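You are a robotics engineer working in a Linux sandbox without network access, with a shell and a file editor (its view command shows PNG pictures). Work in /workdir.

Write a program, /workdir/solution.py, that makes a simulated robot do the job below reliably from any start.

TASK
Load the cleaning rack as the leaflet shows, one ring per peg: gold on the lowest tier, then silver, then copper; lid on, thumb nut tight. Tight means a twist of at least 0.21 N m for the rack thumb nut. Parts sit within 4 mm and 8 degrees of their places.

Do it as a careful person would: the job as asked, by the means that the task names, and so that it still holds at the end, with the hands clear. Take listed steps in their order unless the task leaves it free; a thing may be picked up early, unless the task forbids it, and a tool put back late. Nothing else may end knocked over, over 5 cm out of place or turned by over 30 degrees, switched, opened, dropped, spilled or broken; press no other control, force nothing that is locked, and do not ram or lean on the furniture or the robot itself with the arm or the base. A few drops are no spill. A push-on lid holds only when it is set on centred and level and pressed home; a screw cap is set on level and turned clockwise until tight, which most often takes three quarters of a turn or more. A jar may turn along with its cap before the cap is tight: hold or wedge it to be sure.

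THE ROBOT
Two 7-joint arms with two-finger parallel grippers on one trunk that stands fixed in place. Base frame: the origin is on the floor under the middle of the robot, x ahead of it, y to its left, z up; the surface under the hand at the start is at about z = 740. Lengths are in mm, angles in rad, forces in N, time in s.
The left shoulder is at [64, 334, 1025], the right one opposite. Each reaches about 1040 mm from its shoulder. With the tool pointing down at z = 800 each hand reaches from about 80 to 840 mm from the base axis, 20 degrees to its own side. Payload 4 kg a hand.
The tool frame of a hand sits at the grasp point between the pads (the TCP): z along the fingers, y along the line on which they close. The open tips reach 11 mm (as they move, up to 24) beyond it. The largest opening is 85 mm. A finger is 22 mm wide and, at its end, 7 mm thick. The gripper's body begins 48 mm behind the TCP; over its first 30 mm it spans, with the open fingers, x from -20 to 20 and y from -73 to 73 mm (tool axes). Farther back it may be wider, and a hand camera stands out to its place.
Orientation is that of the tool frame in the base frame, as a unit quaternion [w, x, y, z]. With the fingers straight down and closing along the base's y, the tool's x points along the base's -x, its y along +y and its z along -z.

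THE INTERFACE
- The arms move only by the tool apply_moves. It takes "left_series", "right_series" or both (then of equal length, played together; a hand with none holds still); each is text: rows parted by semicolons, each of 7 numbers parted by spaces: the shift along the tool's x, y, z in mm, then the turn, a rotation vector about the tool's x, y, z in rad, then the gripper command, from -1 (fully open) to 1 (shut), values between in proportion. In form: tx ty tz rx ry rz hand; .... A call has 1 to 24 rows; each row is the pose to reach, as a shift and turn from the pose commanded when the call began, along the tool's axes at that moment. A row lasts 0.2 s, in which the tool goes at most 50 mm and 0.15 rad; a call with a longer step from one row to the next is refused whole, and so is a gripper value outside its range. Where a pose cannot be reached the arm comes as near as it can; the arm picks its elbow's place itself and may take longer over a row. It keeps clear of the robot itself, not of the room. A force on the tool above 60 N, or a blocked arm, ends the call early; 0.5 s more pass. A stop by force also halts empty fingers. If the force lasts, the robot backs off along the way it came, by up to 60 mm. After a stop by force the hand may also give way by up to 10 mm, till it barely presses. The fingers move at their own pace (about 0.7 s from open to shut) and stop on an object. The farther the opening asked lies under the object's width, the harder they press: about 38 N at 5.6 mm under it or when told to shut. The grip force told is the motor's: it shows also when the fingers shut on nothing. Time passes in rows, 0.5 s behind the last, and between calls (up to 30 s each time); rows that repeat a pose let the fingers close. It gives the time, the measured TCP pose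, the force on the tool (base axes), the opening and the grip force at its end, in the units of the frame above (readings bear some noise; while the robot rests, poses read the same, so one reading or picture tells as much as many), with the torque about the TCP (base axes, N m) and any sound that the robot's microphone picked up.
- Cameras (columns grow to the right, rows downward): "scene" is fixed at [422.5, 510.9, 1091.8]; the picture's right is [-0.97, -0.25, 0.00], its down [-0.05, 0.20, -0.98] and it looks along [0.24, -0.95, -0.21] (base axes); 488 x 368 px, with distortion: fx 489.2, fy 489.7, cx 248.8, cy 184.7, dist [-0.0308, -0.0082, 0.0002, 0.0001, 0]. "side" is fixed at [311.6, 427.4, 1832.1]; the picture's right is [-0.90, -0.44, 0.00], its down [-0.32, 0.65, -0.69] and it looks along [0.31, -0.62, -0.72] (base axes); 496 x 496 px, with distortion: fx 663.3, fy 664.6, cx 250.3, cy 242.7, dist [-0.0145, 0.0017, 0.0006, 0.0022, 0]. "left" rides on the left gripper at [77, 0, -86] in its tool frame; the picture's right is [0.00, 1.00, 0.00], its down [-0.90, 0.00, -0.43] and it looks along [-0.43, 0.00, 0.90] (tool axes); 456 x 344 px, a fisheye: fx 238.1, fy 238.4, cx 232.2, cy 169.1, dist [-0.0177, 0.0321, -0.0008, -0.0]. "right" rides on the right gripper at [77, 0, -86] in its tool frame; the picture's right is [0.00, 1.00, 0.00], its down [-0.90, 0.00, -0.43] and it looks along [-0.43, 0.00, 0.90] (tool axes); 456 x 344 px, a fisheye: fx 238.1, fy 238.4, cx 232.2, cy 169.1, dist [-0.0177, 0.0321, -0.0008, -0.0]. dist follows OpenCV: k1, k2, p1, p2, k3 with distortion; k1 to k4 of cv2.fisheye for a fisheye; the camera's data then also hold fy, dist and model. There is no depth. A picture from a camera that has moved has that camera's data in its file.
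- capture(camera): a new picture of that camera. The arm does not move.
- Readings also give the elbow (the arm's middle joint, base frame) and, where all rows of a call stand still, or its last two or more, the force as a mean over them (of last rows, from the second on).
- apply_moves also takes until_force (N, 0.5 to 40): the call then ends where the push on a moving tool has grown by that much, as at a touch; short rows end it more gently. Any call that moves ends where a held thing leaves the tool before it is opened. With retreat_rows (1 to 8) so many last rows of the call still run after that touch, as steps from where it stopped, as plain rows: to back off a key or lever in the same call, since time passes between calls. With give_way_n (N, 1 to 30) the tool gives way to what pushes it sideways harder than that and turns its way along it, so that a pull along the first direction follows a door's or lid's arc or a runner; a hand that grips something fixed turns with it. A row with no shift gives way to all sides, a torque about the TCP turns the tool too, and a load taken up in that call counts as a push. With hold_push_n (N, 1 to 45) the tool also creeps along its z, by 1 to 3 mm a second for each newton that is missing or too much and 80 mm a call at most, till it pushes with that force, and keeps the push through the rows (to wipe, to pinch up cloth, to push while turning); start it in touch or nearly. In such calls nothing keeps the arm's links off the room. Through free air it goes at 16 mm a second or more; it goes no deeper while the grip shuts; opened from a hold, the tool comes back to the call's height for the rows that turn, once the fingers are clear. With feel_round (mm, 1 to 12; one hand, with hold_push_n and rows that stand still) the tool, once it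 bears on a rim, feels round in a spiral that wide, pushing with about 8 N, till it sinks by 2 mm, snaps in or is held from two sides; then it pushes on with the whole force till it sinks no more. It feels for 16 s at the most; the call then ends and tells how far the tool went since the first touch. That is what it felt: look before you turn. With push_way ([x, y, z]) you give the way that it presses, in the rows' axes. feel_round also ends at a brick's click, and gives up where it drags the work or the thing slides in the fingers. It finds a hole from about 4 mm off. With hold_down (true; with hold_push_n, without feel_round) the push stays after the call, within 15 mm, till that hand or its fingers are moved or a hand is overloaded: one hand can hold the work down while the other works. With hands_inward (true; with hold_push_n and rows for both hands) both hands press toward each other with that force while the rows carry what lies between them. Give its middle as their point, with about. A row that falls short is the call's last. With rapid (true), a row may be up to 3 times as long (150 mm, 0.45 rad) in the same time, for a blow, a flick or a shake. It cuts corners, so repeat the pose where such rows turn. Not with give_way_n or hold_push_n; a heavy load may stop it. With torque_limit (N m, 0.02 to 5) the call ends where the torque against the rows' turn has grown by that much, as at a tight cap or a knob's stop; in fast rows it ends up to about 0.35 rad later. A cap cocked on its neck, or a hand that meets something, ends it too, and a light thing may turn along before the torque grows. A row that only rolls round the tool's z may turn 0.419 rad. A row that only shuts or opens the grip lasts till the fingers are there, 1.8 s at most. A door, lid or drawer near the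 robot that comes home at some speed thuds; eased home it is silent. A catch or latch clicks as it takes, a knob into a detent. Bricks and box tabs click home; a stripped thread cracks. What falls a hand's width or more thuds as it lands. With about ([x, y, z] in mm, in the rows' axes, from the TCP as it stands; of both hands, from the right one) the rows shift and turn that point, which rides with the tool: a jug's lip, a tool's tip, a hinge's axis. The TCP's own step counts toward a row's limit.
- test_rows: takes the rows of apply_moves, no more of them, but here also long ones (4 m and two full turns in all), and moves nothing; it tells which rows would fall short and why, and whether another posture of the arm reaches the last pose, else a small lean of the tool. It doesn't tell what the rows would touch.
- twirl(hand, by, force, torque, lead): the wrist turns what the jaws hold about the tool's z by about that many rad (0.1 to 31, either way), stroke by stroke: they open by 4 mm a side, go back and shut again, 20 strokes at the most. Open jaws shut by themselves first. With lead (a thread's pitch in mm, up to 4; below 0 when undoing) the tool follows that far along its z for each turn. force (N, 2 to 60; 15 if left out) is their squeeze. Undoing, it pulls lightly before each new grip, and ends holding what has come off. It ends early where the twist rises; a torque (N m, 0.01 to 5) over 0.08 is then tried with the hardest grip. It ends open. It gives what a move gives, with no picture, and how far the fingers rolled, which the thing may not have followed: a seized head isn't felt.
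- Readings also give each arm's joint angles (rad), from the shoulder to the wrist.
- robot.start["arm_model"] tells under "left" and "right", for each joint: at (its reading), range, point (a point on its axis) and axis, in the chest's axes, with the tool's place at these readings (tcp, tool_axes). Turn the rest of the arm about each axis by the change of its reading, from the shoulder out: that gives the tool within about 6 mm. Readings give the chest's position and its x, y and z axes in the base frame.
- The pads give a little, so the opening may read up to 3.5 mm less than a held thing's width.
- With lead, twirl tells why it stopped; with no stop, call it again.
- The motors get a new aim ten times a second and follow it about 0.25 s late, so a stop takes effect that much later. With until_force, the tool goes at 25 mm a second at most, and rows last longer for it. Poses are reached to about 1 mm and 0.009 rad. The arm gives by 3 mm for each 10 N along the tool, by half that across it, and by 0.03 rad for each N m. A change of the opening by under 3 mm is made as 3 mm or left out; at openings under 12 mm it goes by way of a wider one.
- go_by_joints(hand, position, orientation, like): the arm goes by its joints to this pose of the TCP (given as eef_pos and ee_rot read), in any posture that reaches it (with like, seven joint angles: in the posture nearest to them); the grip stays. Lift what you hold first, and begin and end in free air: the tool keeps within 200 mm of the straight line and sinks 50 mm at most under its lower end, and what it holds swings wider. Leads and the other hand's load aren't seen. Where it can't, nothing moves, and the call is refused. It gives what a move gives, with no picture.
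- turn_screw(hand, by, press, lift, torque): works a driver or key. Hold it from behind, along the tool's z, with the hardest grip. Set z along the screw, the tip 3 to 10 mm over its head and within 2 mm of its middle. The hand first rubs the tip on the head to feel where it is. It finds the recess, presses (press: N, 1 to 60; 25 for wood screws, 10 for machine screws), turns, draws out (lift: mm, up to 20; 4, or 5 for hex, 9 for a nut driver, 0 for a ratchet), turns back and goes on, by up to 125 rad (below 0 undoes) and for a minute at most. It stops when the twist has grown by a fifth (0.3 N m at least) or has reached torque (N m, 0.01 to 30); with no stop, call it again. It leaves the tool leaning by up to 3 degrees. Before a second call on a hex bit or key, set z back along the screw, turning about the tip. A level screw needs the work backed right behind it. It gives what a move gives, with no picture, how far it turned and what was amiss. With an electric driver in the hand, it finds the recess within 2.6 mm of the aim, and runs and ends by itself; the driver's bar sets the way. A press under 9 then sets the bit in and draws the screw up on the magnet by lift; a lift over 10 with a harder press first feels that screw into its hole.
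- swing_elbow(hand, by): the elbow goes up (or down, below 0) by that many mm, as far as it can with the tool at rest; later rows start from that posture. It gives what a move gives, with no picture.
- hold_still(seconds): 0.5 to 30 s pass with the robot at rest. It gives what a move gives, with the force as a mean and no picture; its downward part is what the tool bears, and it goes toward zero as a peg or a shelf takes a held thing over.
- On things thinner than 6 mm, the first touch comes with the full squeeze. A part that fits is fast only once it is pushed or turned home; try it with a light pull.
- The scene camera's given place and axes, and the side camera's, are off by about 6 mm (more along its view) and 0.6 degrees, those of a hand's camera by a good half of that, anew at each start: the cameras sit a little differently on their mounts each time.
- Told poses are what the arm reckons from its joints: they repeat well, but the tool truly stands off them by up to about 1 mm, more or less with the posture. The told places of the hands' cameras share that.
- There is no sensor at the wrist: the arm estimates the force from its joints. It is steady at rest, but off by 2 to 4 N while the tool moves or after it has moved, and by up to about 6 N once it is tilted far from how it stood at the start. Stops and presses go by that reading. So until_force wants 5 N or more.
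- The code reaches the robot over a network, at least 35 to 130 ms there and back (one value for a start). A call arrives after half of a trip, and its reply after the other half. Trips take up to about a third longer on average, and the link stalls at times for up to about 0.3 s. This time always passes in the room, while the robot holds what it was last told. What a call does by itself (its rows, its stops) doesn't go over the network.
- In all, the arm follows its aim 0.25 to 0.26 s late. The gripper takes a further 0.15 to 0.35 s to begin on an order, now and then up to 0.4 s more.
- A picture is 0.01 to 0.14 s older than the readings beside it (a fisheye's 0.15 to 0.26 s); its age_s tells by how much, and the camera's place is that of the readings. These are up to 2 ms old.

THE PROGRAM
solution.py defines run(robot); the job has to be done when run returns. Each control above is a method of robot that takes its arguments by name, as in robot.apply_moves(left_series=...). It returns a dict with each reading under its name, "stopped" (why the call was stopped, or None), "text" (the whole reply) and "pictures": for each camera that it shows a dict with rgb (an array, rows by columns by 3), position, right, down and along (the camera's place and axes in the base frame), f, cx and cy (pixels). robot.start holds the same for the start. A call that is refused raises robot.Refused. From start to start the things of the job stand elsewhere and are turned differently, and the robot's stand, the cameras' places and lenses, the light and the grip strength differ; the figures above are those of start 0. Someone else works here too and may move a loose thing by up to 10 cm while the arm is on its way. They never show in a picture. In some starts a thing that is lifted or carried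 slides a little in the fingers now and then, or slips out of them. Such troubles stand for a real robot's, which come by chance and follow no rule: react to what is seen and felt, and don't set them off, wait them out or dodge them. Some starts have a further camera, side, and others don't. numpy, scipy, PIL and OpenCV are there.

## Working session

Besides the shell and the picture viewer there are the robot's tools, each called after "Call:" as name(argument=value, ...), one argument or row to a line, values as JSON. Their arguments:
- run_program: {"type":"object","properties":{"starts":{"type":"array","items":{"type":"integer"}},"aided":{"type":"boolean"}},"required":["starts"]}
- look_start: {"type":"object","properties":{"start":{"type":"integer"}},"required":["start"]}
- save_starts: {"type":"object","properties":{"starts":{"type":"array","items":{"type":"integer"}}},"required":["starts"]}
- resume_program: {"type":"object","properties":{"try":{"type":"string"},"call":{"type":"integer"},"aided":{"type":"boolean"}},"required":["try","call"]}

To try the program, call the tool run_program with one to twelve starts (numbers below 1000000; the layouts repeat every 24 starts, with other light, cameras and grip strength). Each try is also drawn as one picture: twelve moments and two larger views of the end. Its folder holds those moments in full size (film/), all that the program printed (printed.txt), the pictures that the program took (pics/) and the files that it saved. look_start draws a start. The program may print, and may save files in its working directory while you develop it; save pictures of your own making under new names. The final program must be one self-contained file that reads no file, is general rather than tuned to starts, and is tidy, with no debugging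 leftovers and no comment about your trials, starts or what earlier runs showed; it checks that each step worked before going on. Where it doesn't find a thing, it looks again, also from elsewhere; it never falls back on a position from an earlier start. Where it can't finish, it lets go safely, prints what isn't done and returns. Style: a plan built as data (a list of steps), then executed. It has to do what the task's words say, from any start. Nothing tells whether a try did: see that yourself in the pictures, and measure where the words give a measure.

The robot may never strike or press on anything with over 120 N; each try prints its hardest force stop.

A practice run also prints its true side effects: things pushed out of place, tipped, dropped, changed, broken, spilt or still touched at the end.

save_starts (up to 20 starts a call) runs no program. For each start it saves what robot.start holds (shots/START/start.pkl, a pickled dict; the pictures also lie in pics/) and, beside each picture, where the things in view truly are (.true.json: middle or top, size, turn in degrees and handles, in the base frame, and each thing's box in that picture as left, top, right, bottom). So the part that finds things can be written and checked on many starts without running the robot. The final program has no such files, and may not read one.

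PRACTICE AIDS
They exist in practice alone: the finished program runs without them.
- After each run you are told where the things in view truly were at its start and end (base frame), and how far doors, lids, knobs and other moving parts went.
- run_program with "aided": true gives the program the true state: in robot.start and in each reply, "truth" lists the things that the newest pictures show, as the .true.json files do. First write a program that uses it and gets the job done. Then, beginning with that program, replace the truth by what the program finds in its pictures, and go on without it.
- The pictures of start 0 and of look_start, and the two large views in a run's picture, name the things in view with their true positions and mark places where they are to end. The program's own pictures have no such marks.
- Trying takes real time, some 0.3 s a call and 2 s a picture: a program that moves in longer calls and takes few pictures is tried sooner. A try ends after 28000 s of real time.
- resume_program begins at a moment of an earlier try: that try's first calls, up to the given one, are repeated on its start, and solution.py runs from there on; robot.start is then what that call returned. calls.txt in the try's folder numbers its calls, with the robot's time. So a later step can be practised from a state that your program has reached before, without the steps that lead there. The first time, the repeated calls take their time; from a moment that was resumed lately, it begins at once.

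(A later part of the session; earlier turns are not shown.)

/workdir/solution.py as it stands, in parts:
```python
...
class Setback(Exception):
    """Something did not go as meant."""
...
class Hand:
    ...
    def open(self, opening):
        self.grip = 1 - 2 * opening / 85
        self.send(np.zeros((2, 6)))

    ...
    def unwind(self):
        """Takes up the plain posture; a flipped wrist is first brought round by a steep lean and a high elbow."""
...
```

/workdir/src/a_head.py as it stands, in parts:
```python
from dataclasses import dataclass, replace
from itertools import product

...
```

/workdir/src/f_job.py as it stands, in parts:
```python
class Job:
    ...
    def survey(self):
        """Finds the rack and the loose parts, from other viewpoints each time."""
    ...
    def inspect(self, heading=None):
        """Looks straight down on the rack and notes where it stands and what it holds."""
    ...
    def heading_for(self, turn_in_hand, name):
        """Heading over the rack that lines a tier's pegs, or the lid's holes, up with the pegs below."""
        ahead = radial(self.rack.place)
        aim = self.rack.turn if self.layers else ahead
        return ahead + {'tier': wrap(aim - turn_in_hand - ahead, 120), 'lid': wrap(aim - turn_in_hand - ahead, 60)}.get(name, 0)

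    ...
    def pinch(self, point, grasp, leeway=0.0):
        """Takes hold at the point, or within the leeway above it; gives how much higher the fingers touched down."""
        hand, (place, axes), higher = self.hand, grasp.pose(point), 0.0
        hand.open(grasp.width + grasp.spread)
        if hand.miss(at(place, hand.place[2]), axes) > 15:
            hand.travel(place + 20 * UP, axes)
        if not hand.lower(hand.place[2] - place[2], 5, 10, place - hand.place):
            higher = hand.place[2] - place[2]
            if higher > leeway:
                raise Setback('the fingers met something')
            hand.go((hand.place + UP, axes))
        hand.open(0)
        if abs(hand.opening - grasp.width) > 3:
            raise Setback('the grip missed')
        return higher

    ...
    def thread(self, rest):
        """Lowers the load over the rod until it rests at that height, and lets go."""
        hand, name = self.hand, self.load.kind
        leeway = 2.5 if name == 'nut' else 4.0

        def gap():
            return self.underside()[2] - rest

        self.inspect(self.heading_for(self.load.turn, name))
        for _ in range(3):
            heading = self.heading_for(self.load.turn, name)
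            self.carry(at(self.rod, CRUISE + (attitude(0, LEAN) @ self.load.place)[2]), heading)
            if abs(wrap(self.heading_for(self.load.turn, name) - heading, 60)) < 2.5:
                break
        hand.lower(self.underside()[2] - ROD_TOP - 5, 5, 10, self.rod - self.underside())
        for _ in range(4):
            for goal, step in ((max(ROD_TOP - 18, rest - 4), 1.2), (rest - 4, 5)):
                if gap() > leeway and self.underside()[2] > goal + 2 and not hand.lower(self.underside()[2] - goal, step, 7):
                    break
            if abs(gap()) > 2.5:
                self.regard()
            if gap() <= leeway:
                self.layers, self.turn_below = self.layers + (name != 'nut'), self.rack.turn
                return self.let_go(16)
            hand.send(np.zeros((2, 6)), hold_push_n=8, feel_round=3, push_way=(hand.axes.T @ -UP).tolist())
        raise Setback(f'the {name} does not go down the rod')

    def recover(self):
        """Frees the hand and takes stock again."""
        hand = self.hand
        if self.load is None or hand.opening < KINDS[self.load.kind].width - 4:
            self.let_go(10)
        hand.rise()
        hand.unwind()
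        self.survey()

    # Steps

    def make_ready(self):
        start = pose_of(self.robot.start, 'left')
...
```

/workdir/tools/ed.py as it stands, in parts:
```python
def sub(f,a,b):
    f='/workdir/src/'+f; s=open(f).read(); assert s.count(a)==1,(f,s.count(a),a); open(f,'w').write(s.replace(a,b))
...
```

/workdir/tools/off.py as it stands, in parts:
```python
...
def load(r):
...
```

```bash
cd /workdir; sed -n 1,94p src/z_dev.py
```

```text
import sys, pickle, functools, traceback, time
np.set_printoptions(precision=1, suppress=True, linewidth=220)
DEV = dict(truth=[], clock=0.0, calls=0, depth=0, job=None, looks=0)
DROP = {}
RNG = np.random.default_rng()
KEYS = ('stand', 'tier', 'lid', 'nut', 'ring')


def _fmt(x):
    if isinstance(x, Part):
        t = _near(x)
        e = '' if t is None else ' e%s' % (x.place - at(t['centre'], t['foot_top_z'][0]))
        return '%s%s %.2f h%.1f t%.0f%s' % (x.metal or x.kind, x.place, x.score, x.higher, x.turn, e)
    if isinstance(x, (float, np.floating)): return '%.2f' % x
    if isinstance(x, (list, tuple)): return '(' + ', '.join(map(_fmt, x)) + ')'
    if isinstance(x, View): return 'v'
    if callable(x): return 'f'
    return str(x)


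def _near(p):
    T = [t for t in DEV['truth'] if p.kind in t['name'] and any(k in t['name'] for k in ('rack', 'peg tier', 'plain'))]
    t = min(T, key=lambda t: np.linalg.norm(at(t['centre'], t['foot_top_z'][0]) - p.place), default=None)
    return t if t and apart(t['centre'], p.place) < 25 else None


def log(*a):
    with open('out.txt', 'a') as f:
        print('%5.0f #%d' % (DEV['clock'], DEV['calls']), ' ' * DEV['depth'] + ' '.join(map(_fmt, a)), file=f)


class Proxy:
    def __init__(s, robot):
        s._r = robot; s.start = robot.start; s.Refused = robot.Refused; s.known = {}

    def __getattr__(s, name):
        def call(**kw):
            try:
                j = DEV['job']
                if j is None or j.load is None: DEV['fate'] = None
                elif DEV.get('fate') is None: DEV['fate'] = RNG.uniform(0, 50) if RNG.random() < DROP.get(j.load.kind, 0) else 1e9
                rows = kw.get('right_series', '').split(';')
                moving = name == 'apply_moves' and j.load is not None and any(float(x) for x in rows[-1].split()[:6]) and float(rows[-1].split()[6]) > 0.99
                if moving and DEV['fate'] < len(rows):
                    k = int(DEV['fate']) + 1; w = j.hand.opening
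                    s._r.apply_moves(right_series=';'.join(rows[:k]))
                    s._r.apply_moves(right_series='0 0 0 0 0 0 %.3f' % (1 - 2 * (w + 5) / 85))
                    r = dict(s._r.apply_moves(right_series='0 0 0 0 0 0 1; 0 0 0 0 0 0 1')); r['stopped'] = 'INJECTED drop'; DEV['fate'] = 1e9
                    DEV['calls'] += 2; log('DROP', j.load.kind, 'at', pose_of(r, 'right')[0] + pose_of(r, 'right')[1] @ j.load.place - at(j.rack.place, 740), DEV.get('tag'))
                else:
                    if moving: DEV['fate'] -= len(rows)
                    r = getattr(s._r, name)(**kw)
            except s._r.Refused as e:
                log('REFUSED', name, str(e)[:300]); raise
            DEV['calls'] += 1; DEV['clock'] = r.get('clock', DEV['clock'])
            if name == 'capture':
                DEV['truth'] = r.get('truth') or []
                h = DEV['job'].hand; pic = dict(r['pictures']['right']); pic['rgb'] = cv2.imencode('.png', pic['rgb'])[1]
                with open('looks.pkl', 'ab') as f:
                    pickle.dump(dict(tag=DEV.get('tag'), pic=pic, p=h.place, R=h.axes, w=h.opening, truth=DEV['truth'], mount=h.mount, call=DEV['calls']), f)
                DEV['looks'] += 1
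            else:
                extra = [l[:200] for l in r['text'].split('\n') if l and not l.startswith(('left', 'right_', 'chest', 'clock', 'right joints', 'truth'))]
                p, R = pose_of(r, 'right')
                with open('moves.txt', 'a') as f:
                    print('%6.1f #%d' % (r['clock'], DEV['calls']), DEV.get('tag'), 'n', kw.get('right_series', '').count(';') + 1, p, 'h %.0f l %.0f' % (wrap(bearing(R[:, 0]) - radial(p)), np.degrees(np.arccos(min(1, -R[2, 2])))),
                          'q', np.degrees(r['right_joint angles']).round().astype(int), 'f', np.array(r['right_contact_force']), 'mz', r['right_moment'][2], 'w', r['right_gripper_width'], r['right_gripper_force'],
                          {k: v for k, v in kw.items() if 'series' not in k and k not in ('push_way', 'like', 'position', 'orientation')} or '', r['stopped'] or '', extra or '', file=f)
                if (r['stopped'] and 'until_force' not in kw) or [l for l in extra if not l.startswith('stopped')]:
                    log('NOTE', r['stopped'] or '', str(extra)[:300])
            return r
        return call


def _trace(cls, name, after=None, show=True):
    fn = getattr(cls, name)

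    @functools.wraps(fn)
    def wrapped(self, *a, **k):
        old = DEV.get('tag'); DEV['tag'] = name if cls is Job and name not in ('sight',) else old
        DEV['depth'] += 1
        try:
            r = fn(self, *a, **k)
        finally:
            DEV['depth'] -= 1; DEV['tag'] = old
        if show: log(name, *(after(self, r, *a) if after else (*a, '->', r)))
        return r
    setattr(cls, name, wrapped)


def _rod(j):
    t = [t for t in DEV['truth'] if 'rack stand' in t['name']]
```

```bash
cd /workdir; python3 - <<'E'
exec(open('/workdir/tools/ed.py').read())
sub('src/f_job.py', "if abs(hand.opening - grasp.width) > 3:\n            raise Setback('the grip missed')\n", "if abs(hand.opening - grasp.width) > 2:\n            raise Setback('the grip missed')\n")
sub('src/f_job.py', """        self.inspect(self.heading_for(self.load.turn, name))
        for _ in range(3):""", """        self.inspect(self.heading_for(self.load.turn, name))
        self.turn_below = self.rack.turn
        for _ in range(3):""")
sub('src/f_job.py', "self.layers, self.turn_below = self.layers + (name != 'nut'), self.rack.turn", "self.layers += name != 'nut'")
sub('src/f_job.py', '''        """Frees the hand and takes stock again."""''', '''        """Frees the hand and takes stock again, first of the rack, as a part may have slid down the rod."""''')
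sub('src/f_job.py', """        hand.unwind()
        self.survey()
""", """        hand.unwind()
        if self.rack is not None:
            with suppress(Setback):
                self.inspect()
        self.survey()
""")
sub('src/a_head.py', "from dataclasses import dataclass, replace\n", "from contextlib import suppress\nfrom dataclasses import dataclass, replace\n")
E
cat tools/ed.py; cat tools/build.py; python3 tools/build.py; grep -n "^DROP" solution.py
```

```text
def sub(f,a,b):
    f='/workdir/src/'+f; s=open(f).read(); assert s.count(a)==1,(f,s.count(a),a); open(f,'w').write(s.replace(a,b))
def between(f,a,b,new):
    f='/workdir/src/'+f; s=open(f).read(); i=s.index(a); j=s.index(b,i) if b else len(s); open(f,'w').write(s[:i]+new+s[j:])
"""build.py [final] | build.py resume RUN 'goal' """
import sys,glob,pickle,os
src=''.join(open(f).read() for f in sorted(glob.glob('/workdir/src/[a-y]_*.py')))
mode=sys.argv[1] if len(sys.argv)>1 else 'dev'
if mode!='final': src+=open('/workdir/src/z_dev.py').read()
if mode=='resume':
    f=open(f'/workdir/runs/{sys.argv[2]}/states.pkl','rb')
    while True:
        st=pickle.load(f)
        if st[0]==sys.argv[3]: break
    print('call',st[1])
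    src+=f'''
def RESUME(job):
    goal, calls, state, job.hand.mount, job.hand.grip = pickle.loads({pickle.dumps(st)!r})
    for k, v in state.items():
        setattr(job, k, [Part(**p) for p in v] if k == 'loose' else Part(**v) if isinstance(v, dict) else v)
    DEV['calls'] = calls
    del PLAN[:[s.goal for s in PLAN].index(goal)]
    if {bool(os.environ.get('LOOK'))}: job.inspect()
    {'_plant(job, goal.split()[0], %s)' % os.environ['PLANT'] if os.environ.get('PLANT') else ''}
'''
if os.environ.get('UNTIL') and mode!='final': src+='del PLAN[[s.goal for s in PLAN].index(%r)+1:]\n'%os.environ['UNTIL']
if os.environ.get('ATT') and mode!='final': src+='ATTEMPTS = %s\n'%os.environ['ATT']
if os.environ.get('SHOVE') and mode!='final': src+='PLAN.insert(4, Step("shove", _shove, None, (%s)))\n'%os.environ['SHOVE']
if os.environ.get('DROP') and mode!='final': src+='DROP = dict(%s)\n'%os.environ['DROP']
open('/workdir/solution.py','w').write(src); compile(src,'solution.py','exec'); print(mode,len(src.splitlines()),'lines')
dev 1231 lines
1066:DROP = {}
Traceback (most recent call last):
  File "<stdin>", line 2, in <module>
  File "<string>", line 2, in sub
FileNotFoundError: [Errno 2] No such file or directory: '/workdir/src/src/f_job.py'
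```

```bash
cd /workdir; python3 - <<'E'
exec(open('/workdir/tools/ed.py').read())
sub('f_job.py', "if abs(hand.opening - grasp.width) > 3:\n            raise Setback('the grip missed')\n", "if abs(hand.opening - grasp.width) > 2:\n            raise Setback('the grip missed')\n")
sub('f_job.py', """        self.inspect(self.heading_for(self.load.turn, name))
        for _ in range(3):""", """        self.inspect(self.heading_for(self.load.turn, name))
        self.turn_below = self.rack.turn
        for _ in range(3):""")
sub('f_job.py', "self.layers, self.turn_below = self.layers + (name != 'nut'), self.rack.turn", "self.layers += name != 'nut'")
sub('f_job.py', '''        """Frees the hand and takes stock again."""''', '''        """Frees the hand and takes stock again, first of the rack, as a part may have slid down the rod."""''')
sub('f_job.py', """        hand.unwind()
        self.survey()
""", """        hand.unwind()
        if self.rack is not None:
            with suppress(Setback):
                self.inspect()
        self.survey()
""")
sub('a_head.py', "from dataclasses import dataclass, replace\n", "from contextlib import suppress\nfrom dataclasses import dataclass, replace\n")
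E
python3 tools/build.py; grep -n "^DROP" solution.py
```

```text
dev 1236 lines
1071:DROP = {}
```

Call:
run_program(
  starts=[3000,3002,3004,3006,3008,3010,3012,3014,3016,3018,3020,3022],
  aided=true,
)

```text
start 3000: the program ran to its end; ended at 883 s after 457 calls; force stops 0; side effects: none; picture: runs/044_start3000/film.png
truly, at the start (base frame, mm): cleaning rack stand middle [784.0, -379.0, 807.0], turned 85.0 degrees; peg tier middle [579.0, -580.0, 756.0], turned -89.0 degrees; plain gold ring middle [640.0, -178.0, 760.0], turned -90.0 degrees; plain gold ring middle [696.0, -282.0, 760.0], turned -88.0 degrees; plain gold ring middle [750.0, -230.0, 760.0], turned -90.0 degrees; peg tier middle [705.0, -545.0, 756.0], turned -65.0 degrees; plain silver ring middle [640.0, -230.0, 760.0], turned -90.0 degrees; plain silver ring middle [695.0, -178.0, 760.0], turned -90.0 degrees; plain silver ring middle [750.0, -282.0, 760.0], turned -90.0 degrees; peg tier middle [820.0, -545.0, 756.0], turned -40.0 degrees; plain copper ring middle [640.0, -282.0, 760.0], turned -90.0 degrees; plain copper ring middle [695.0, -230.0, 760.0], turned -90.0 degrees; plain copper ring middle [750.0, -178.0, 760.0], turned -90.0 degrees; rack lid middle [635.0, -384.0, 749.0], turned 94.0 degrees; rack thumb nut middle [568.0, -275.0, 749.0], turned -124.0 degrees; transformer cover middle [565.0, -720.0, 766.0], turned -90.0 degrees
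truly, at the end (base frame, mm): cleaning rack stand middle [741.0, -376.0, 807.0], turned 88.0 degrees; peg tier middle [741.0, -376.0, 829.0], turned 86.0 degrees; plain gold ring middle [725.0, -403.0, 759.0], turned -28.0 degrees; plain gold ring middle [725.0, -349.0, 759.0], turned -151.0 degrees; plain gold ring middle [772.0, -377.0, 759.0], turned 90.0 degrees; peg tier middle [741.0, -376.0, 798.0], turned 90.0 degrees; plain silver ring middle [725.0, -403.0, 790.0], turned -21.0 degrees; plain silver ring middle [772.0, -377.0, 790.0], turned 90.0 degrees; plain silver ring middle [724.0, -350.0, 790.0], turned -108.0 degrees; peg tier middle [741.0, -376.0, 767.0], turned 90.0 degrees; plain copper ring middle [723.0, -402.0, 821.0], turned -79.0 degrees; plain copper ring middle [771.0, -379.0, 821.0], turned 41.0 degrees; plain copper ring middle [726.0, -349.0, 821.0], turned 162.0 degrees; rack lid middle [741.0, -377.0, 853.0], turned 86.0 degrees; rack thumb nut middle [741.0, -376.0, 871.0], turned -155.0 degrees; rouge bar middle [585.0, -65.0, 767.0], turned -96.0 degrees
The rack is loaded and the nut took 0.27 N m.

start 3002: the program ran to its end; ended at 898 s after 457 calls; force stops 0; side effects: none; picture: runs/044_start3002/film.png
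truly, at the start (base frame, mm): cleaning rack stand middle [742.0, -329.0, 807.0], turned 141.0 degrees; peg tier middle [555.0, -467.0, 756.0], turned -62.0 degrees; plain gold ring middle [640.0, -128.0, 760.0], turned -90.0 degrees; plain gold ring middle [695.0, -232.0, 760.0], turned -90.0 degrees; plain gold ring middle [749.0, -179.0, 760.0], turned -86.0 degrees; peg tier middle [689.0, -506.0, 756.0], turned -73.0 degrees; plain silver ring middle [640.0, -180.0, 760.0], turned -90.0 degrees; plain silver ring middle [695.0, -128.0, 760.0], turned -90.0 degrees; plain silver ring middle [750.0, -232.0, 760.0], turned -90.0 degrees; peg tier middle [820.0, -495.0, 756.0], turned -40.0 degrees; plain copper ring middle [640.0, -232.0, 760.0], turned -90.0 degrees; plain copper ring middle [695.0, -180.0, 760.0], turned -90.0 degrees; plain copper ring middle [750.0, -128.0, 760.0], turned -90.0 degrees; rack lid middle [568.0, -323.0, 749.0], turned 22.0 degrees; rack thumb nut middle [556.0, -207.0, 749.0], turned 140.0 degrees; rouge bar middle [585.0, -15.0, 767.0], turned -96.0 degrees
truly, at the end (base frame, mm): cleaning rack stand middle [744.0, -330.0, 807.0], turned 141.0 degrees; peg tier middle [744.0, -330.0, 829.0], turned 83.0 degrees; plain gold ring middle [730.0, -359.0, 759.0], turned -21.0 degrees; plain gold ring middle [727.0, -304.0, 759.0], turned -150.0 degrees; plain gold ring middle [776.0, -330.0, 759.0], turned 92.0 degrees; peg tier middle [744.0, -330.0, 798.0], turned 92.0 degrees; plain silver ring middle [729.0, -357.0, 790.0], turned -27.0 degrees; plain silver ring middle [728.0, -303.0, 790.0], turned 158.0 degrees; plain silver ring middle [776.0, -330.0, 790.0], turned 128.0 degrees; peg tier middle [744.0, -330.0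, 767.0], turned 93.0 degrees; plain copper ring middle [733.0, -302.0, 821.0], turned 161.0 degrees; plain copper ring middle [726.0, -356.0, 821.0], turned -85.0 degrees; plain copper ring middle [776.0, -335.0, 821.0], turned 40.0 degrees; rack lid middle [744.0, -330.0, 853.0], turned 24.0 degrees; rack thumb nut middle [744.0, -330.0, 871.0], turned 97.0 degrees; transformer cover middle [565.0, -670.0, 766.0], turned -90.0 degrees
The rack is loaded and the nut took 0.32 N m.

start 3004: the program ran to its end; ended at 1177 s after 645 calls; force stops 0; side effects: none; picture: runs/044_start3004/film.png
truly, at the start (base frame, mm): cleaning rack stand middle [782.0, -315.0, 807.0], turned 100.0 degrees; peg tier middle [539.0, -540.0, 756.0], turned 131.0 degrees; plain gold ring middle [640.0, -128.0, 760.0], turned -90.0 degrees; plain gold ring middle [695.0, -232.0, 760.0], turned -90.0 degrees; plain gold ring middle [730.0, -176.0, 756.0], turned -93.0 degrees; peg tier middle [687.0, -446.0, 756.0], turned -72.0 degrees; plain silver ring middle [640.0, -180.0, 760.0], turned -90.0 degrees; plain silver ring middle [695.0, -128.0, 760.0], turned -90.0 degrees; plain silver ring middle [750.0, -232.0, 760.0], turned -90.0 degrees; peg tier middle [820.0, -495.0, 756.0], turned -40.0 degrees; plain copper ring middle [640.0, -232.0, 760.0], turned -90.0 degrees; plain copper ring middle [695.0, -180.0, 760.0], turned -90.0 degrees; plain copper ring middle [750.0, -128.0, 760.0], turned -90.0 degrees; rack lid middle [538.0, -312.0, 749.0], turned -62.0 degrees; rack thumb nut middle [551.0, -196.0, 749.0], turned 115.0 degrees; transformer cover middle [565.0, -670.0, 766.0], turned -90.0 degrees
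truly, at the end (base frame, mm): cleaning rack stand middle [740.0, -320.0, 807.0], turned 101.0 degrees; peg tier middle [539.0, -540.0, 756.0], turned 131.0 degrees; plain gold ring middle [772.0, -318.0, 759.0], turned 4.0 degrees; plain gold ring middle [724.0, -293.0, 759.0], turned -152.0 degrees; plain gold ring middle [629.0, -324.0, 751.0], turned 176.0 degrees; peg tier middle [740.0, -319.0, 767.0], turned -150.0 degrees; plain silver ring middle [640.0, -180.0, 760.0], turned -90.0 degrees; plain silver ring middle [695.0, -128.0, 760.0], turned -90.0 degrees; plain silver ring middle [750.0, -232.0, 760.0], turned -90.0 degrees; peg tier middle [820.0, -495.0, 756.0], turned -40.0 degrees; plain copper ring middle [640.0, -232.0, 760.0], turned -90.0 degrees; plain copper ring middle [695.0, -180.0, 760.0], turned -90.0 degrees; plain copper ring middle [750.0, -128.0, 760.0], turned -90.0 degrees; rack lid middle [538.0, -312.0, 749.0], turned -62.0 degrees; rack thumb nut middle [551.0, -196.0, 749.0], turned 115.0 degrees; transformer cover middle [565.0, -670.0, 766.0], turned -90.0 degrees
gold ring 2 on its peg: not yet (the ring sits badly in the fingers)
gold ring 3 on its peg: not yet (no gold ring can be taken)
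gold ring 3 on its peg: not yet (no gold ring can be taken)
gold ring 3 on its peg: not yet (no gold ring can be taken)
gold ring 3 on its peg: not yet (the ring is not where it was)
gold ring 3 on its peg: not yet (stopped in row 9 (right hand): the force on the tool changed by as much as was asked; the commanded pose now lies on the row's line, as far along as the tool got)
gold ring 3 on its peg: not yet (no gold ring can be taken)
gold ring 3 on its peg: not yet (the ring is not where it was)
gold ring 3 on its peg: not yet (no gold ring can be taken)
Not done: gold ring 3 on its peg, tier 1 in line, tier 2 on the rod, silver ring 1 on its peg, silver ring 2 on its peg, silver ring 3 on its peg, tier 2 in line, tier 3 on the rod, copper ring 1 on its peg, copper ring 2 on its peg, copper ring 3 on its peg, tier 3 in line, lid on, lid in line, thumb nut on the rod, thumb nut tight

start 3006: the program ran to its end; ended at 919 s after 473 calls; force stops 0; side effects: none; picture: runs/044_start3006/film.png
truly, at the start (base frame, mm): cleaning rack stand middle [725.0, -393.0, 807.0], turned -107.0 degrees; peg tier middle [528.0, -530.0, 756.0], turned -77.0 degrees; plain gold ring middle [640.0, -178.0, 760.0], turned -90.0 degrees; plain gold ring middle [695.0, -282.0, 760.0], turned -90.0 degrees; plain gold ring middle [750.0, -230.0, 760.0], turned -90.0 degrees; peg tier middle [671.0, -532.0, 756.0], turned -80.0 degrees; plain silver ring middle [640.0, -230.0, 760.0], turned -90.0 degrees; plain silver ring middle [695.0, -178.0, 760.0], turned -90.0 degrees; plain silver ring middle [750.0, -282.0, 760.0], turned -90.0 degrees; peg tier middle [815.0, -589.0, 756.0], turned -29.0 degrees; plain copper ring middle [640.0, -282.0,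 760.0], turned -90.0 degrees; plain copper ring middle [695.0, -230.0, 760.0], turned -90.0 degrees; plain copper ring middle [750.0, -178.0, 760.0], turned -90.0 degrees; rack lid middle [583.0, -386.0, 749.0], turned -61.0 degrees; rack thumb nut middle [829.0, -292.0, 749.0], turned -67.0 degrees; rouge bar middle [585.0, -65.0, 767.0], turned -96.0 degrees
truly, at the end (base frame, mm): cleaning rack stand middle [734.0, -392.0, 807.0], turned -105.0 degrees; peg tier middle [734.0, -392.0, 829.0], turned 84.0 degrees; plain gold ring middle [765.0, -395.0, 759.0], turned 89.0 degrees; plain gold ring middle [717.0, -419.0, 759.0], turned -36.0 degrees; plain gold ring middle [719.0, -364.0, 759.0], turned -153.0 degrees; peg tier middle [733.0, -392.0, 767.0], turned 87.0 degrees; plain silver ring middle [716.0, -418.0, 790.0], turned -84.0 degrees; plain silver ring middle [721.0, -364.0, 790.0], turned -149.0 degrees; plain silver ring middle [766.0, -395.0, 790.0], turned 126.0 degrees; peg tier middle [734.0, -392.0, 798.0], turned 85.0 degrees; plain copper ring middle [766.0, -397.0, 821.0], turned 38.0 degrees; plain copper ring middle [722.0, -363.0, 821.0], turned 159.0 degrees; plain copper ring middle [716.0, -416.0, 821.0], turned -81.0 degrees; rack lid middle [734.0, -392.0, 853.0], turned -97.0 degrees; rack thumb nut middle [734.0, -392.0, 871.0], turned -65.0 degrees; rouge bar middle [585.0, -65.0, 767.0], turned -96.0 degrees
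lid on: not yet (no loose lid can be taken)
The rack is loaded and the nut took 0.34 N m.

start 3008: the program ran to its end; ended at 903 s after 459 calls; force stops 0; side effects: none; picture: runs/044_start3008/film.png
truly, at the start (base frame, mm): cleaning rack stand middle [707.0, -356.0, 807.0], turned 9.0 degrees; peg tier middle [567.0, -422.0, 756.0], turned -119.0 degrees; plain gold ring middle [640.0, -128.0, 760.0], turned -90.0 degrees; plain gold ring middle [695.0, -232.0, 760.0], turned -90.0 degrees; plain gold ring middle [750.0, -180.0, 760.0], turned -90.0 degrees; peg tier middle [705.0, -495.0, 756.0], turned -65.0 degrees; plain silver ring middle [640.0, -180.0, 760.0], turned -90.0 degrees; plain silver ring middle [695.0, -128.0, 760.0], turned -90.0 degrees; plain silver ring middle [750.0, -232.0, 760.0], turned -90.0 degrees; peg tier middle [820.0, -495.0, 756.0], turned -40.0 degrees; plain copper ring middle [640.0, -232.0, 760.0], turned -90.0 degrees; plain copper ring middle [695.0, -181.0, 760.0], turned -72.0 degrees; plain copper ring middle [750.0, -128.0, 760.0], turned -90.0 degrees; rack lid middle [542.0, -263.0, 749.0], turned 155.0 degrees; rack thumb nut middle [819.0, -264.0, 749.0], turned 101.0 degrees; rouge bar middle [585.0, -15.0, 767.0], turned -96.0 degrees
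truly, at the end (base frame, mm): cleaning rack stand middle [704.0, -359.0, 807.0], turned 10.0 degrees; peg tier middle [703.0, -359.0, 798.0], turned 89.0 degrees; plain gold ring middle [735.0, -360.0, 759.0], turned 41.0 degrees; plain gold ring middle [689.0, -333.0, 759.0], turned -154.0 degrees; plain gold ring middle [687.0, -386.0, 759.0], turned -79.0 degrees; peg tier middle [704.0, -360.0, 767.0], turned -152.0 degrees; plain silver ring middle [688.0, -332.0, 790.0], turned -151.0 degrees; plain silver ring middle [687.0, -386.0, 790.0], turned -31.0 degrees; plain silver ring middle [735.0, -360.0, 790.0], turned 92.0 degrees; peg tier middle [704.0, -360.0, 829.0], turned 88.0 degrees; plain copper ring middle [689.0, -332.0, 821.0], turned 163.0 degrees; plain copper ring middle [686.0, -386.0, 821.0], turned -59.0 degrees; plain copper ring middle [735.0, -362.0, 821.0], turned 43.0 degrees; rack lid middle [704.0, -360.0, 853.0], turned 147.0 degrees; rack thumb nut middle [704.0, -359.0, 871.0], turned 98.0 degrees; transformer cover middle [565.0, -670.0, 766.0], turned -90.0 degrees
The rack is loaded and the nut took 0.32 N m.

start 3010: the program ran to its end; ended at 949 s after 511 calls; force stops 0; side effects: none; picture: runs/044_start3010/film.png
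truly, at the start (base frame, mm): cleaning rack stand middle [722.0, -375.0, 807.0], turned -140.0 degrees; peg tier middle [560.0, -605.0, 756.0], turned 54.0 degrees; plain gold ring middle [640.0, -178.0, 760.0], turned -90.0 degrees; plain gold ring middle [695.0, -282.0, 760.0], turned -90.0 degrees; plain gold ring middle [750.0, -230.0, 760.0], turned -90.0 degrees; peg tier middle [705.0, -545.0, 756.0], turned -65.0 degrees; plain silver ring middle [640.0, -230.0, 760.0], turned -90.0 degrees; plain silver ring middle [695.0, -178.0, 760.0], turned -90.0 degrees; plain silver ring middle [750.0, -282.0, 760.0], turned -90.0 degrees; peg tier middle [820.0, -545.0, 756.0], turned -40.0 degrees; plain copper ring middle [640.0, -282.0, 760.0], turned -90.0 degrees; plain copper ring middle [695.0, -230.0, 760.0], turned -90.0 degrees; plain copper ring middle [750.0, -178.0, 760.0], turned -90.0 degrees; rack lid middle [587.0, -404.0, 749.0], turned -96.0 degrees; rack thumb nut middle [547.0, -273.0, 749.0], turned -131.0 degrees; transformer cover middle [565.0, -720.0, 766.0], turned -90.0 degrees
truly, at the end (base frame, mm): cleaning rack stand middle [724.0, -373.0, 807.0], turned -142.0 degrees; peg tier middle [724.0, -373.0, 829.0], turned -38.0 degrees; plain gold ring middle [713.0, -345.0, 759.0], turned -153.0 degrees; plain gold ring middle [756.0, -376.0, 759.0], turned 80.0 degrees; plain gold ring middle [705.0, -397.0, 759.0], turned -36.0 degrees; peg tier middle [724.0, -373.0, 767.0], turned -156.0 degrees; plain silver ring middle [712.0, -344.0, 790.0], turned -154.0 degrees; plain silver ring middle [755.0, -376.0, 790.0], turned 86.0 degrees; plain silver ring middle [705.0, -397.0, 790.0], turned 8.0 degrees; peg tier middle [724.0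, -373.0, 798.0], turned -157.0 degrees; plain copper ring middle [704.0, -398.0, 821.0], turned -38.0 degrees; plain copper ring middle [712.0, -345.0, 821.0], turned -155.0 degrees; plain copper ring middle [755.0, -377.0, 821.0], turned 39.0 degrees; rack lid middle [724.0, -373.0, 853.0], turned -99.0 degrees; rack thumb nut middle [724.0, -373.0, 871.0], turned -170.0 degrees; rouge bar middle [585.0, -65.0, 767.0], turned -96.0 degrees
The rack is loaded and the nut took 0.27 N m.

start 3012: the program ran to its end; ended at 913 s after 466 calls; force stops 0; side effects: none; picture: runs/044_start3012/film.png
truly, at the start (base frame, mm): cleaning rack stand middle [751.0, -370.0, 807.0], turned 67.0 degrees; peg tier middle [573.0, -506.0, 756.0], turned -92.0 degrees; plain gold ring middle [640.0, -178.0, 760.0], turned -90.0 degrees; plain gold ring middle [695.0, -282.0, 760.0], turned -90.0 degrees; plain gold ring middle [750.0, -230.0, 760.0], turned -90.0 degrees; peg tier middle [697.0, -534.0, 756.0], turned -71.0 degrees; plain silver ring middle [640.0, -230.0, 760.0], turned -90.0 degrees; plain silver ring middle [695.0, -178.0, 760.0], turned -90.0 degrees; plain silver ring middle [750.0, -282.0, 760.0], turned -90.0 degrees; peg tier middle [820.0, -545.0, 756.0], turned -40.0 degrees; plain copper ring middle [640.0, -282.0, 760.0], turned -90.0 degrees; plain copper ring middle [695.0, -230.0, 760.0], turned -90.0 degrees; plain copper ring middle [750.0, -178.0, 760.0], turned -90.0 degrees; rack lid middle [569.0, -369.0, 749.0], turned -103.0 degrees; rack thumb nut middle [550.0, -253.0, 749.0], turned -8.0 degrees; transformer cover middle [565.0, -720.0, 766.0], turned -90.0 degrees
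truly, at the end (base frame, mm): cleaning rack stand middle [741.0, -371.0, 807.0], turned 65.0 degrees; peg tier middle [741.0, -370.0, 829.0], turned -158.0 degrees; plain gold ring middle [729.0, -343.0, 759.0], turned -152.0 degrees; plain gold ring middle [774.0, -372.0, 759.0], turned 78.0 degrees; plain gold ring middle [724.0, -395.0, 759.0], turned -34.0 degrees; peg tier middle [742.0, -370.0, 767.0], turned -154.0 degrees; plain silver ring middle [722.0, -395.0, 790.0], turned -37.0 degrees; plain silver ring middle [773.0, -375.0, 790.0], turned 82.0 degrees; plain silver ring middle [730.0, -342.0, 790.0], turned -97.0 degrees; peg tier middle [742.0, -371.0, 798.0], turned 82.0 degrees; plain copper ring middle [773.0, -374.0, 821.0], turned 36.0 degrees; plain copper ring middle [730.0, -341.0, 821.0], turned 157.0 degrees; plain copper ring middle [722.0, -393.0, 821.0], turned -82.0 degrees; rack lid middle [742.0, -371.0, 853.0], turned -98.0 degrees; rack thumb nut middle [741.0, -371.0, 871.0], turned -53.0 degrees; rouge bar middle [585.0, -65.0, 767.0], turned -96.0 degrees
The rack is loaded and the nut took 0.33 N m.

start 3014: the program ran to its end; ended at 873 s after 454 calls; force stops 0; side effects: none; picture: runs/044_start3014/film.png
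truly, at the start (base frame, mm): cleaning rack stand middle [765.0, -343.0, 807.0], turned -118.0 degrees; peg tier middle [564.0, -518.0, 756.0], turned -84.0 degrees; plain gold ring middle [640.0, -128.0, 760.0], turned -90.0 degrees; plain gold ring middle [695.0, -232.0, 760.0], turned -90.0 degrees; plain gold ring middle [750.0, -180.0, 760.0], turned -90.0 degrees; peg tier middle [697.0, -539.0, 756.0], turned -65.0 degrees; plain silver ring middle [640.0, -180.0, 760.0], turned -90.0 degrees; plain silver ring middle [695.0, -128.0, 760.0], turned -90.0 degrees; plain silver ring middle [750.0, -232.0, 760.0], turned -90.0 degrees; peg tier middle [820.0, -505.0, 756.0], turned -34.0 degrees; plain copper ring middle [640.0, -232.0, 760.0], turned -90.0 degrees; plain copper ring middle [695.0, -180.0, 760.0], turned -90.0 degrees; plain copper ring middle [750.0, -128.0, 760.0], turned -90.0 degrees; rack lid middle [553.0, -347.0, 749.0], turned -39.0 degrees; rack thumb nut middle [541.0, -225.0, 749.0], turned 82.0 degrees; transformer cover middle [565.0, -670.0, 766.0], turned -90.0 degrees
truly, at the end (base frame, mm): cleaning rack stand middle [740.0, -343.0, 807.0], turned -118.0 degrees; peg tier middle [740.0, -344.0, 829.0], turned -151.0 degrees; plain gold ring middle [771.0, -343.0, 759.0], turned 44.0 degrees; plain gold ring middle [725.0, -371.0, 759.0], turned -34.0 degrees; plain gold ring middle [725.0, -316.0, 759.0], turned 163.0 degrees; peg tier middle [739.0, -343.0, 798.0], turned -151.0 degrees; plain silver ring middle [724.0, -316.0, 790.0], turned -148.0 degrees; plain silver ring middle [770.0, -344.0, 790.0], turned 42.0 degrees; plain silver ring middle [724.0, -370.0, 790.0], turned -31.0 degrees; peg tier middle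 [740.0, -344.0, 767.0], turned -151.0 degrees; plain copper ring middle [724.0, -370.0, 821.0], turned -75.0 degrees; plain copper ring middle [771.0, -343.0, 821.0], turned 45.0 degrees; plain copper ring middle [726.0, -316.0, 821.0], turned 167.0 degrees; rack lid middle [740.0, -343.0, 853.0], turned -32.0 degrees; rack thumb nut middle [740.0, -343.0, 871.0], turned 44.0 degrees; transformer cover middle [565.0, -670.0, 766.0], turned -90.0 degrees
The rack is loaded and the nut took 0.34 N m.

start 3016: the program ran to its end; ended at 912 s after 465 calls; force stops 0; side effects: none; picture: runs/044_start3016/film.png
truly, at the start (base frame, mm): cleaning rack stand middle [750.0, -380.0, 807.0], turned 131.0 degrees; peg tier middle [570.0, -593.0, 756.0], turned 13.0 degrees; plain gold ring middle [640.0, -178.0, 760.0], turned -90.0 degrees; plain gold ring middle [695.0, -282.0, 760.0], turned -90.0 degrees; plain gold ring middle [750.0, -230.0, 760.0], turned -90.0 degrees; peg tier middle [704.0, -528.0, 756.0], turned -70.0 degrees; plain silver ring middle [640.0, -230.0, 760.0], turned -90.0 degrees; plain silver ring middle [695.0, -178.0, 760.0], turned -90.0 degrees; plain silver ring middle [750.0, -282.0, 760.0], turned -90.0 degrees; peg tier middle [820.0, -545.0, 756.0], turned -40.0 degrees; plain copper ring middle [640.0, -282.0, 760.0], turned -90.0 degrees; plain copper ring middle [695.0, -230.0, 760.0], turned -90.0 degrees; plain copper ring middle [750.0, -178.0, 760.0], turned -90.0 degrees; rack lid middle [566.0, -438.0, 749.0], turned -129.0 degrees; rack thumb nut middle [542.0, -268.0, 749.0], turned 109.0 degrees; transformer cover middle [565.0, -720.0, 766.0], turned -90.0 degrees
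truly, at the end (base frame, mm): cleaning rack stand middle [743.0, -376.0, 807.0], turned 130.0 degrees; peg tier middle [743.0, -376.0, 829.0], turned -156.0 degrees; plain gold ring middle [725.0, -402.0, 759.0], turned -28.0 degrees; plain gold ring middle [774.0, -379.0, 759.0], turned 82.0 degrees; plain gold ring middle [731.0, -348.0, 759.0], turned -153.0 degrees; peg tier middle [743.0, -376.0, 767.0], turned 85.0 degrees; plain silver ring middle [724.0, -402.0, 790.0], turned -33.0 degrees; plain silver ring middle [774.0, -380.0, 790.0], turned 85.0 degrees; plain silver ring middle [730.0, -348.0, 790.0], turned -110.0 degrees; peg tier middle [743.0, -376.0, 798.0], turned 85.0 degrees; plain copper ring middle [724.0, -402.0, 821.0], turned -81.0 degrees; plain copper ring middle [774.0, -380.0, 821.0], turned 40.0 degrees; plain copper ring middle [729.0, -349.0, 821.0], turned 160.0 degrees; rack lid middle [743.0, -376.0, 853.0], turned -96.0 degrees; rack thumb nut middle [743.0, -376.0, 871.0], turned 76.0 degrees; rouge bar middle [585.0, -65.0, 767.0], turned -96.0 degrees
The rack is loaded and the nut took 0.29 N m.

start 3018: the program ran to its end; ended at 926 s after 485 calls; force stops 0; side effects: none; picture: runs/044_start3018/film.png
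truly, at the start (base frame, mm): cleaning rack stand middle [770.0, -440.0, 807.0], turned 114.0 degrees; peg tier middle [563.0, -563.0, 756.0], turned -127.0 degrees; plain gold ring middle [640.0, -228.0, 760.0], turned -90.0 degrees; plain gold ring middle [695.0, -332.0, 760.0], turned -90.0 degrees; plain gold ring middle [750.0, -280.0, 760.0], turned -90.0 degrees; peg tier middle [705.0, -595.0, 756.0], turned -65.0 degrees; plain silver ring middle [640.0, -280.0, 760.0], turned -90.0 degrees; plain silver ring middle [695.0, -228.0, 760.0], turned -90.0 degrees; plain silver ring middle [750.0, -332.0, 760.0], turned -90.0 degrees; peg tier middle [820.0, -595.0, 756.0], turned -40.0 degrees; plain copper ring middle [640.0, -332.0, 760.0], turned -90.0 degrees; plain copper ring middle [695.0, -280.0, 760.0], turned -90.0 degrees; plain copper ring middle [750.0, -228.0, 760.0], turned -90.0 degrees; rack lid middle [555.0, -417.0, 749.0], turned 117.0 degrees; rack thumb nut middle [532.0, -262.0, 749.0], turned 120.0 degrees; transformer cover middle [565.0, -770.0, 766.0], turned -90.0 degrees
truly, at the end (base frame, mm): cleaning rack stand middle [737.0, -439.0, 807.0], turned 117.0 degrees; peg tier middle [737.0, -439.0, 798.0], turned -36.0 degrees; plain gold ring middle [769.0, -441.0, 759.0], turned 35.0 degrees; plain gold ring middle [725.0, -410.0, 759.0], turned -160.0 degrees; plain gold ring middle [719.0, -464.0, 759.0], turned -35.0 degrees; peg tier middle [737.0, -439.0, 829.0], turned 80.0 degrees; plain silver ring middle [725.0, -411.0, 790.0], turned -153.0 degrees; plain silver ring middle [719.0, -464.0, 790.0], turned -33.0 degrees; plain silver ring middle [769.0, -443.0, 790.0], turned 124.0 degrees; peg tier middle [737.0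, -439.0, 767.0], turned -155.0 degrees; plain copper ring middle [769.0, -446.0, 821.0], turned 79.0 degrees; plain copper ring middle [727.0, -409.0, 821.0], turned 155.0 degrees; plain copper ring middle [717.0, -463.0, 821.0], turned -85.0 degrees; rack lid middle [737.0, -439.0, 853.0], turned 137.0 degrees; rack thumb nut middle [737.0, -439.0, 871.0], turned 73.0 degrees; rouge bar middle [585.0, -115.0, 767.0], turned -96.0 degrees
tier 3 on the rod: not yet (the tier is not where it was)
The rack is loaded and the nut took 0.33 N m.

start 3020: the program ran to its end; ended at 859 s after 454 calls; force stops 0; side effects: none; picture: runs/044_start3020/film.png
truly, at the start (base frame, mm): cleaning rack stand middle [772.0, -447.0, 807.0], turned -108.0 degrees; peg tier middle [576.0, -623.0, 756.0], turned 6.0 degrees; plain gold ring middle [640.0, -228.0, 760.0], turned -90.0 degrees; plain gold ring middle [695.0, -332.0, 760.0], turned -90.0 degrees; plain gold ring middle [750.0, -280.0, 760.0], turned -90.0 degrees; peg tier middle [705.0, -595.0, 756.0], turned -65.0 degrees; plain silver ring middle [640.0, -280.0, 760.0], turned -90.0 degrees; plain silver ring middle [695.0, -228.0, 760.0], turned -90.0 degrees; plain silver ring middle [750.0, -332.0, 760.0], turned -90.0 degrees; peg tier middle [820.0, -595.0, 756.0], turned -40.0 degrees; plain copper ring middle [640.0, -332.0, 760.0], turned -90.0 degrees; plain copper ring middle [695.0, -280.0, 760.0], turned -90.0 degrees; plain copper ring middle [750.0, -228.0, 760.0], turned -90.0 degrees; rack lid middle [633.0, -448.0, 749.0], turned 149.0 degrees; rack thumb nut middle [552.0, -277.0, 749.0], turned -99.0 degrees; transformer cover middle [565.0, -770.0, 766.0],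 turned -90.0 degrees
truly, at the end (base frame, mm): cleaning rack stand middle [733.0, -452.0, 807.0], turned -118.0 degrees; peg tier middle [734.0, -452.0, 829.0], turned -43.0 degrees; plain gold ring middle [729.0, -420.0, 759.0], turned 142.0 degrees; plain gold ring middle [764.0, -462.0, 759.0], turned 69.0 degrees; plain gold ring middle [711.0, -471.0, 759.0], turned -49.0 degrees; peg tier middle [733.0, -452.0, 798.0], turned -166.0 degrees; plain silver ring middle [764.0, -460.0, 790.0], turned 78.0 degrees; plain silver ring middle [726.0, -422.0, 790.0], turned -161.0 degrees; plain silver ring middle [711.0, -474.0, 790.0], turned -46.0 degrees; peg tier middle [734.0, -452.0, 767.0], turned -169.0 degrees; plain copper ring middle [765.0, -459.0, 821.0], turned 122.0 degrees; plain copper ring middle [726.0, -422.0, 821.0], turned 156.0 degrees; plain copper ring middle [713.0, -475.0, 821.0], turned -87.0 degrees; rack lid middle [733.0, -452.0, 853.0], turned 136.0 degrees; rack thumb nut middle [733.0, -452.0, 871.0], turned -136.0 degrees; rouge bar middle [585.0, -115.0, 767.0], turned -96.0 degrees
The rack is loaded and the nut took 0.28 N m.

start 3022: the program ran to its end; ended at 882 s after 464 calls; force stops 0; side effects: none; picture: runs/044_start3022/film.png
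truly, at the start (base frame, mm): cleaning rack stand middle [771.0, -347.0, 807.0], turned 54.0 degrees; peg tier middle [554.0, -510.0, 756.0], turned -104.0 degrees; plain gold ring middle [640.0, -128.0, 760.0], turned -90.0 degrees; plain gold ring middle [695.0, -232.0, 760.0], turned -90.0 degrees; plain gold ring middle [749.0, -181.0, 760.0], turned -86.0 degrees; peg tier middle [682.0, -507.0, 756.0], turned -80.0 degrees; plain silver ring middle [640.0, -180.0, 760.0], turned -90.0 degrees; plain silver ring middle [695.0, -127.0, 760.0], turned -85.0 degrees; plain silver ring middle [750.0, -232.0, 760.0], turned -90.0 degrees; peg tier middle [813.0, -519.0, 756.0], turned -35.0 degrees; plain copper ring middle [640.0, -232.0, 760.0], turned -90.0 degrees; plain copper ring middle [695.0, -181.0, 760.0], turned -87.0 degrees; plain copper ring middle [750.0, -128.0, 760.0], turned -90.0 degrees; rack lid middle [585.0, -378.0, 749.0], turned 150.0 degrees; rack thumb nut middle [532.0, -201.0, 749.0], turned -17.0 degrees; transformer cover middle [565.0, -670.0, 766.0], turned -90.0 degrees
truly, at the end (base frame, mm): cleaning rack stand middle [743.0, -347.0, 807.0], turned 42.0 degrees; peg tier middle [744.0, -347.0, 829.0], turned 78.0 degrees; plain gold ring middle [722.0, -370.0, 759.0], turned -92.0 degrees; plain gold ring middle [735.0, -317.0, 759.0], turned -166.0 degrees; plain gold ring middle [774.0, -353.0, 759.0], turned 84.0 degrees; peg tier middle [744.0, -347.0, 798.0], turned 78.0 degrees; plain silver ring middle [724.0, -369.0, 790.0], turned -38.0 degrees; plain silver ring middle [734.0, -317.0, 790.0], turned -155.0 degrees; plain silver ring middle [775.0, -353.0, 790.0], turned 75.0 degrees; peg tier middle [744.0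, -347.0, 767.0], turned -164.0 degrees; plain copper ring middle [774.0, -355.0, 821.0], turned 32.0 degrees; plain copper ring middle [724.0, -370.0, 821.0], turned -84.0 degrees; plain copper ring middle [734.0, -318.0, 821.0], turned 155.0 degrees; rack lid middle [743.0, -347.0, 853.0], turned 137.0 degrees; rack thumb nut middle [743.0, -347.0, 871.0], turned -71.0 degrees; transformer cover middle [565.0, -670.0, 766.0], turned -90.0 degrees
The rack is loaded and the nut took 0.33 N m.
```

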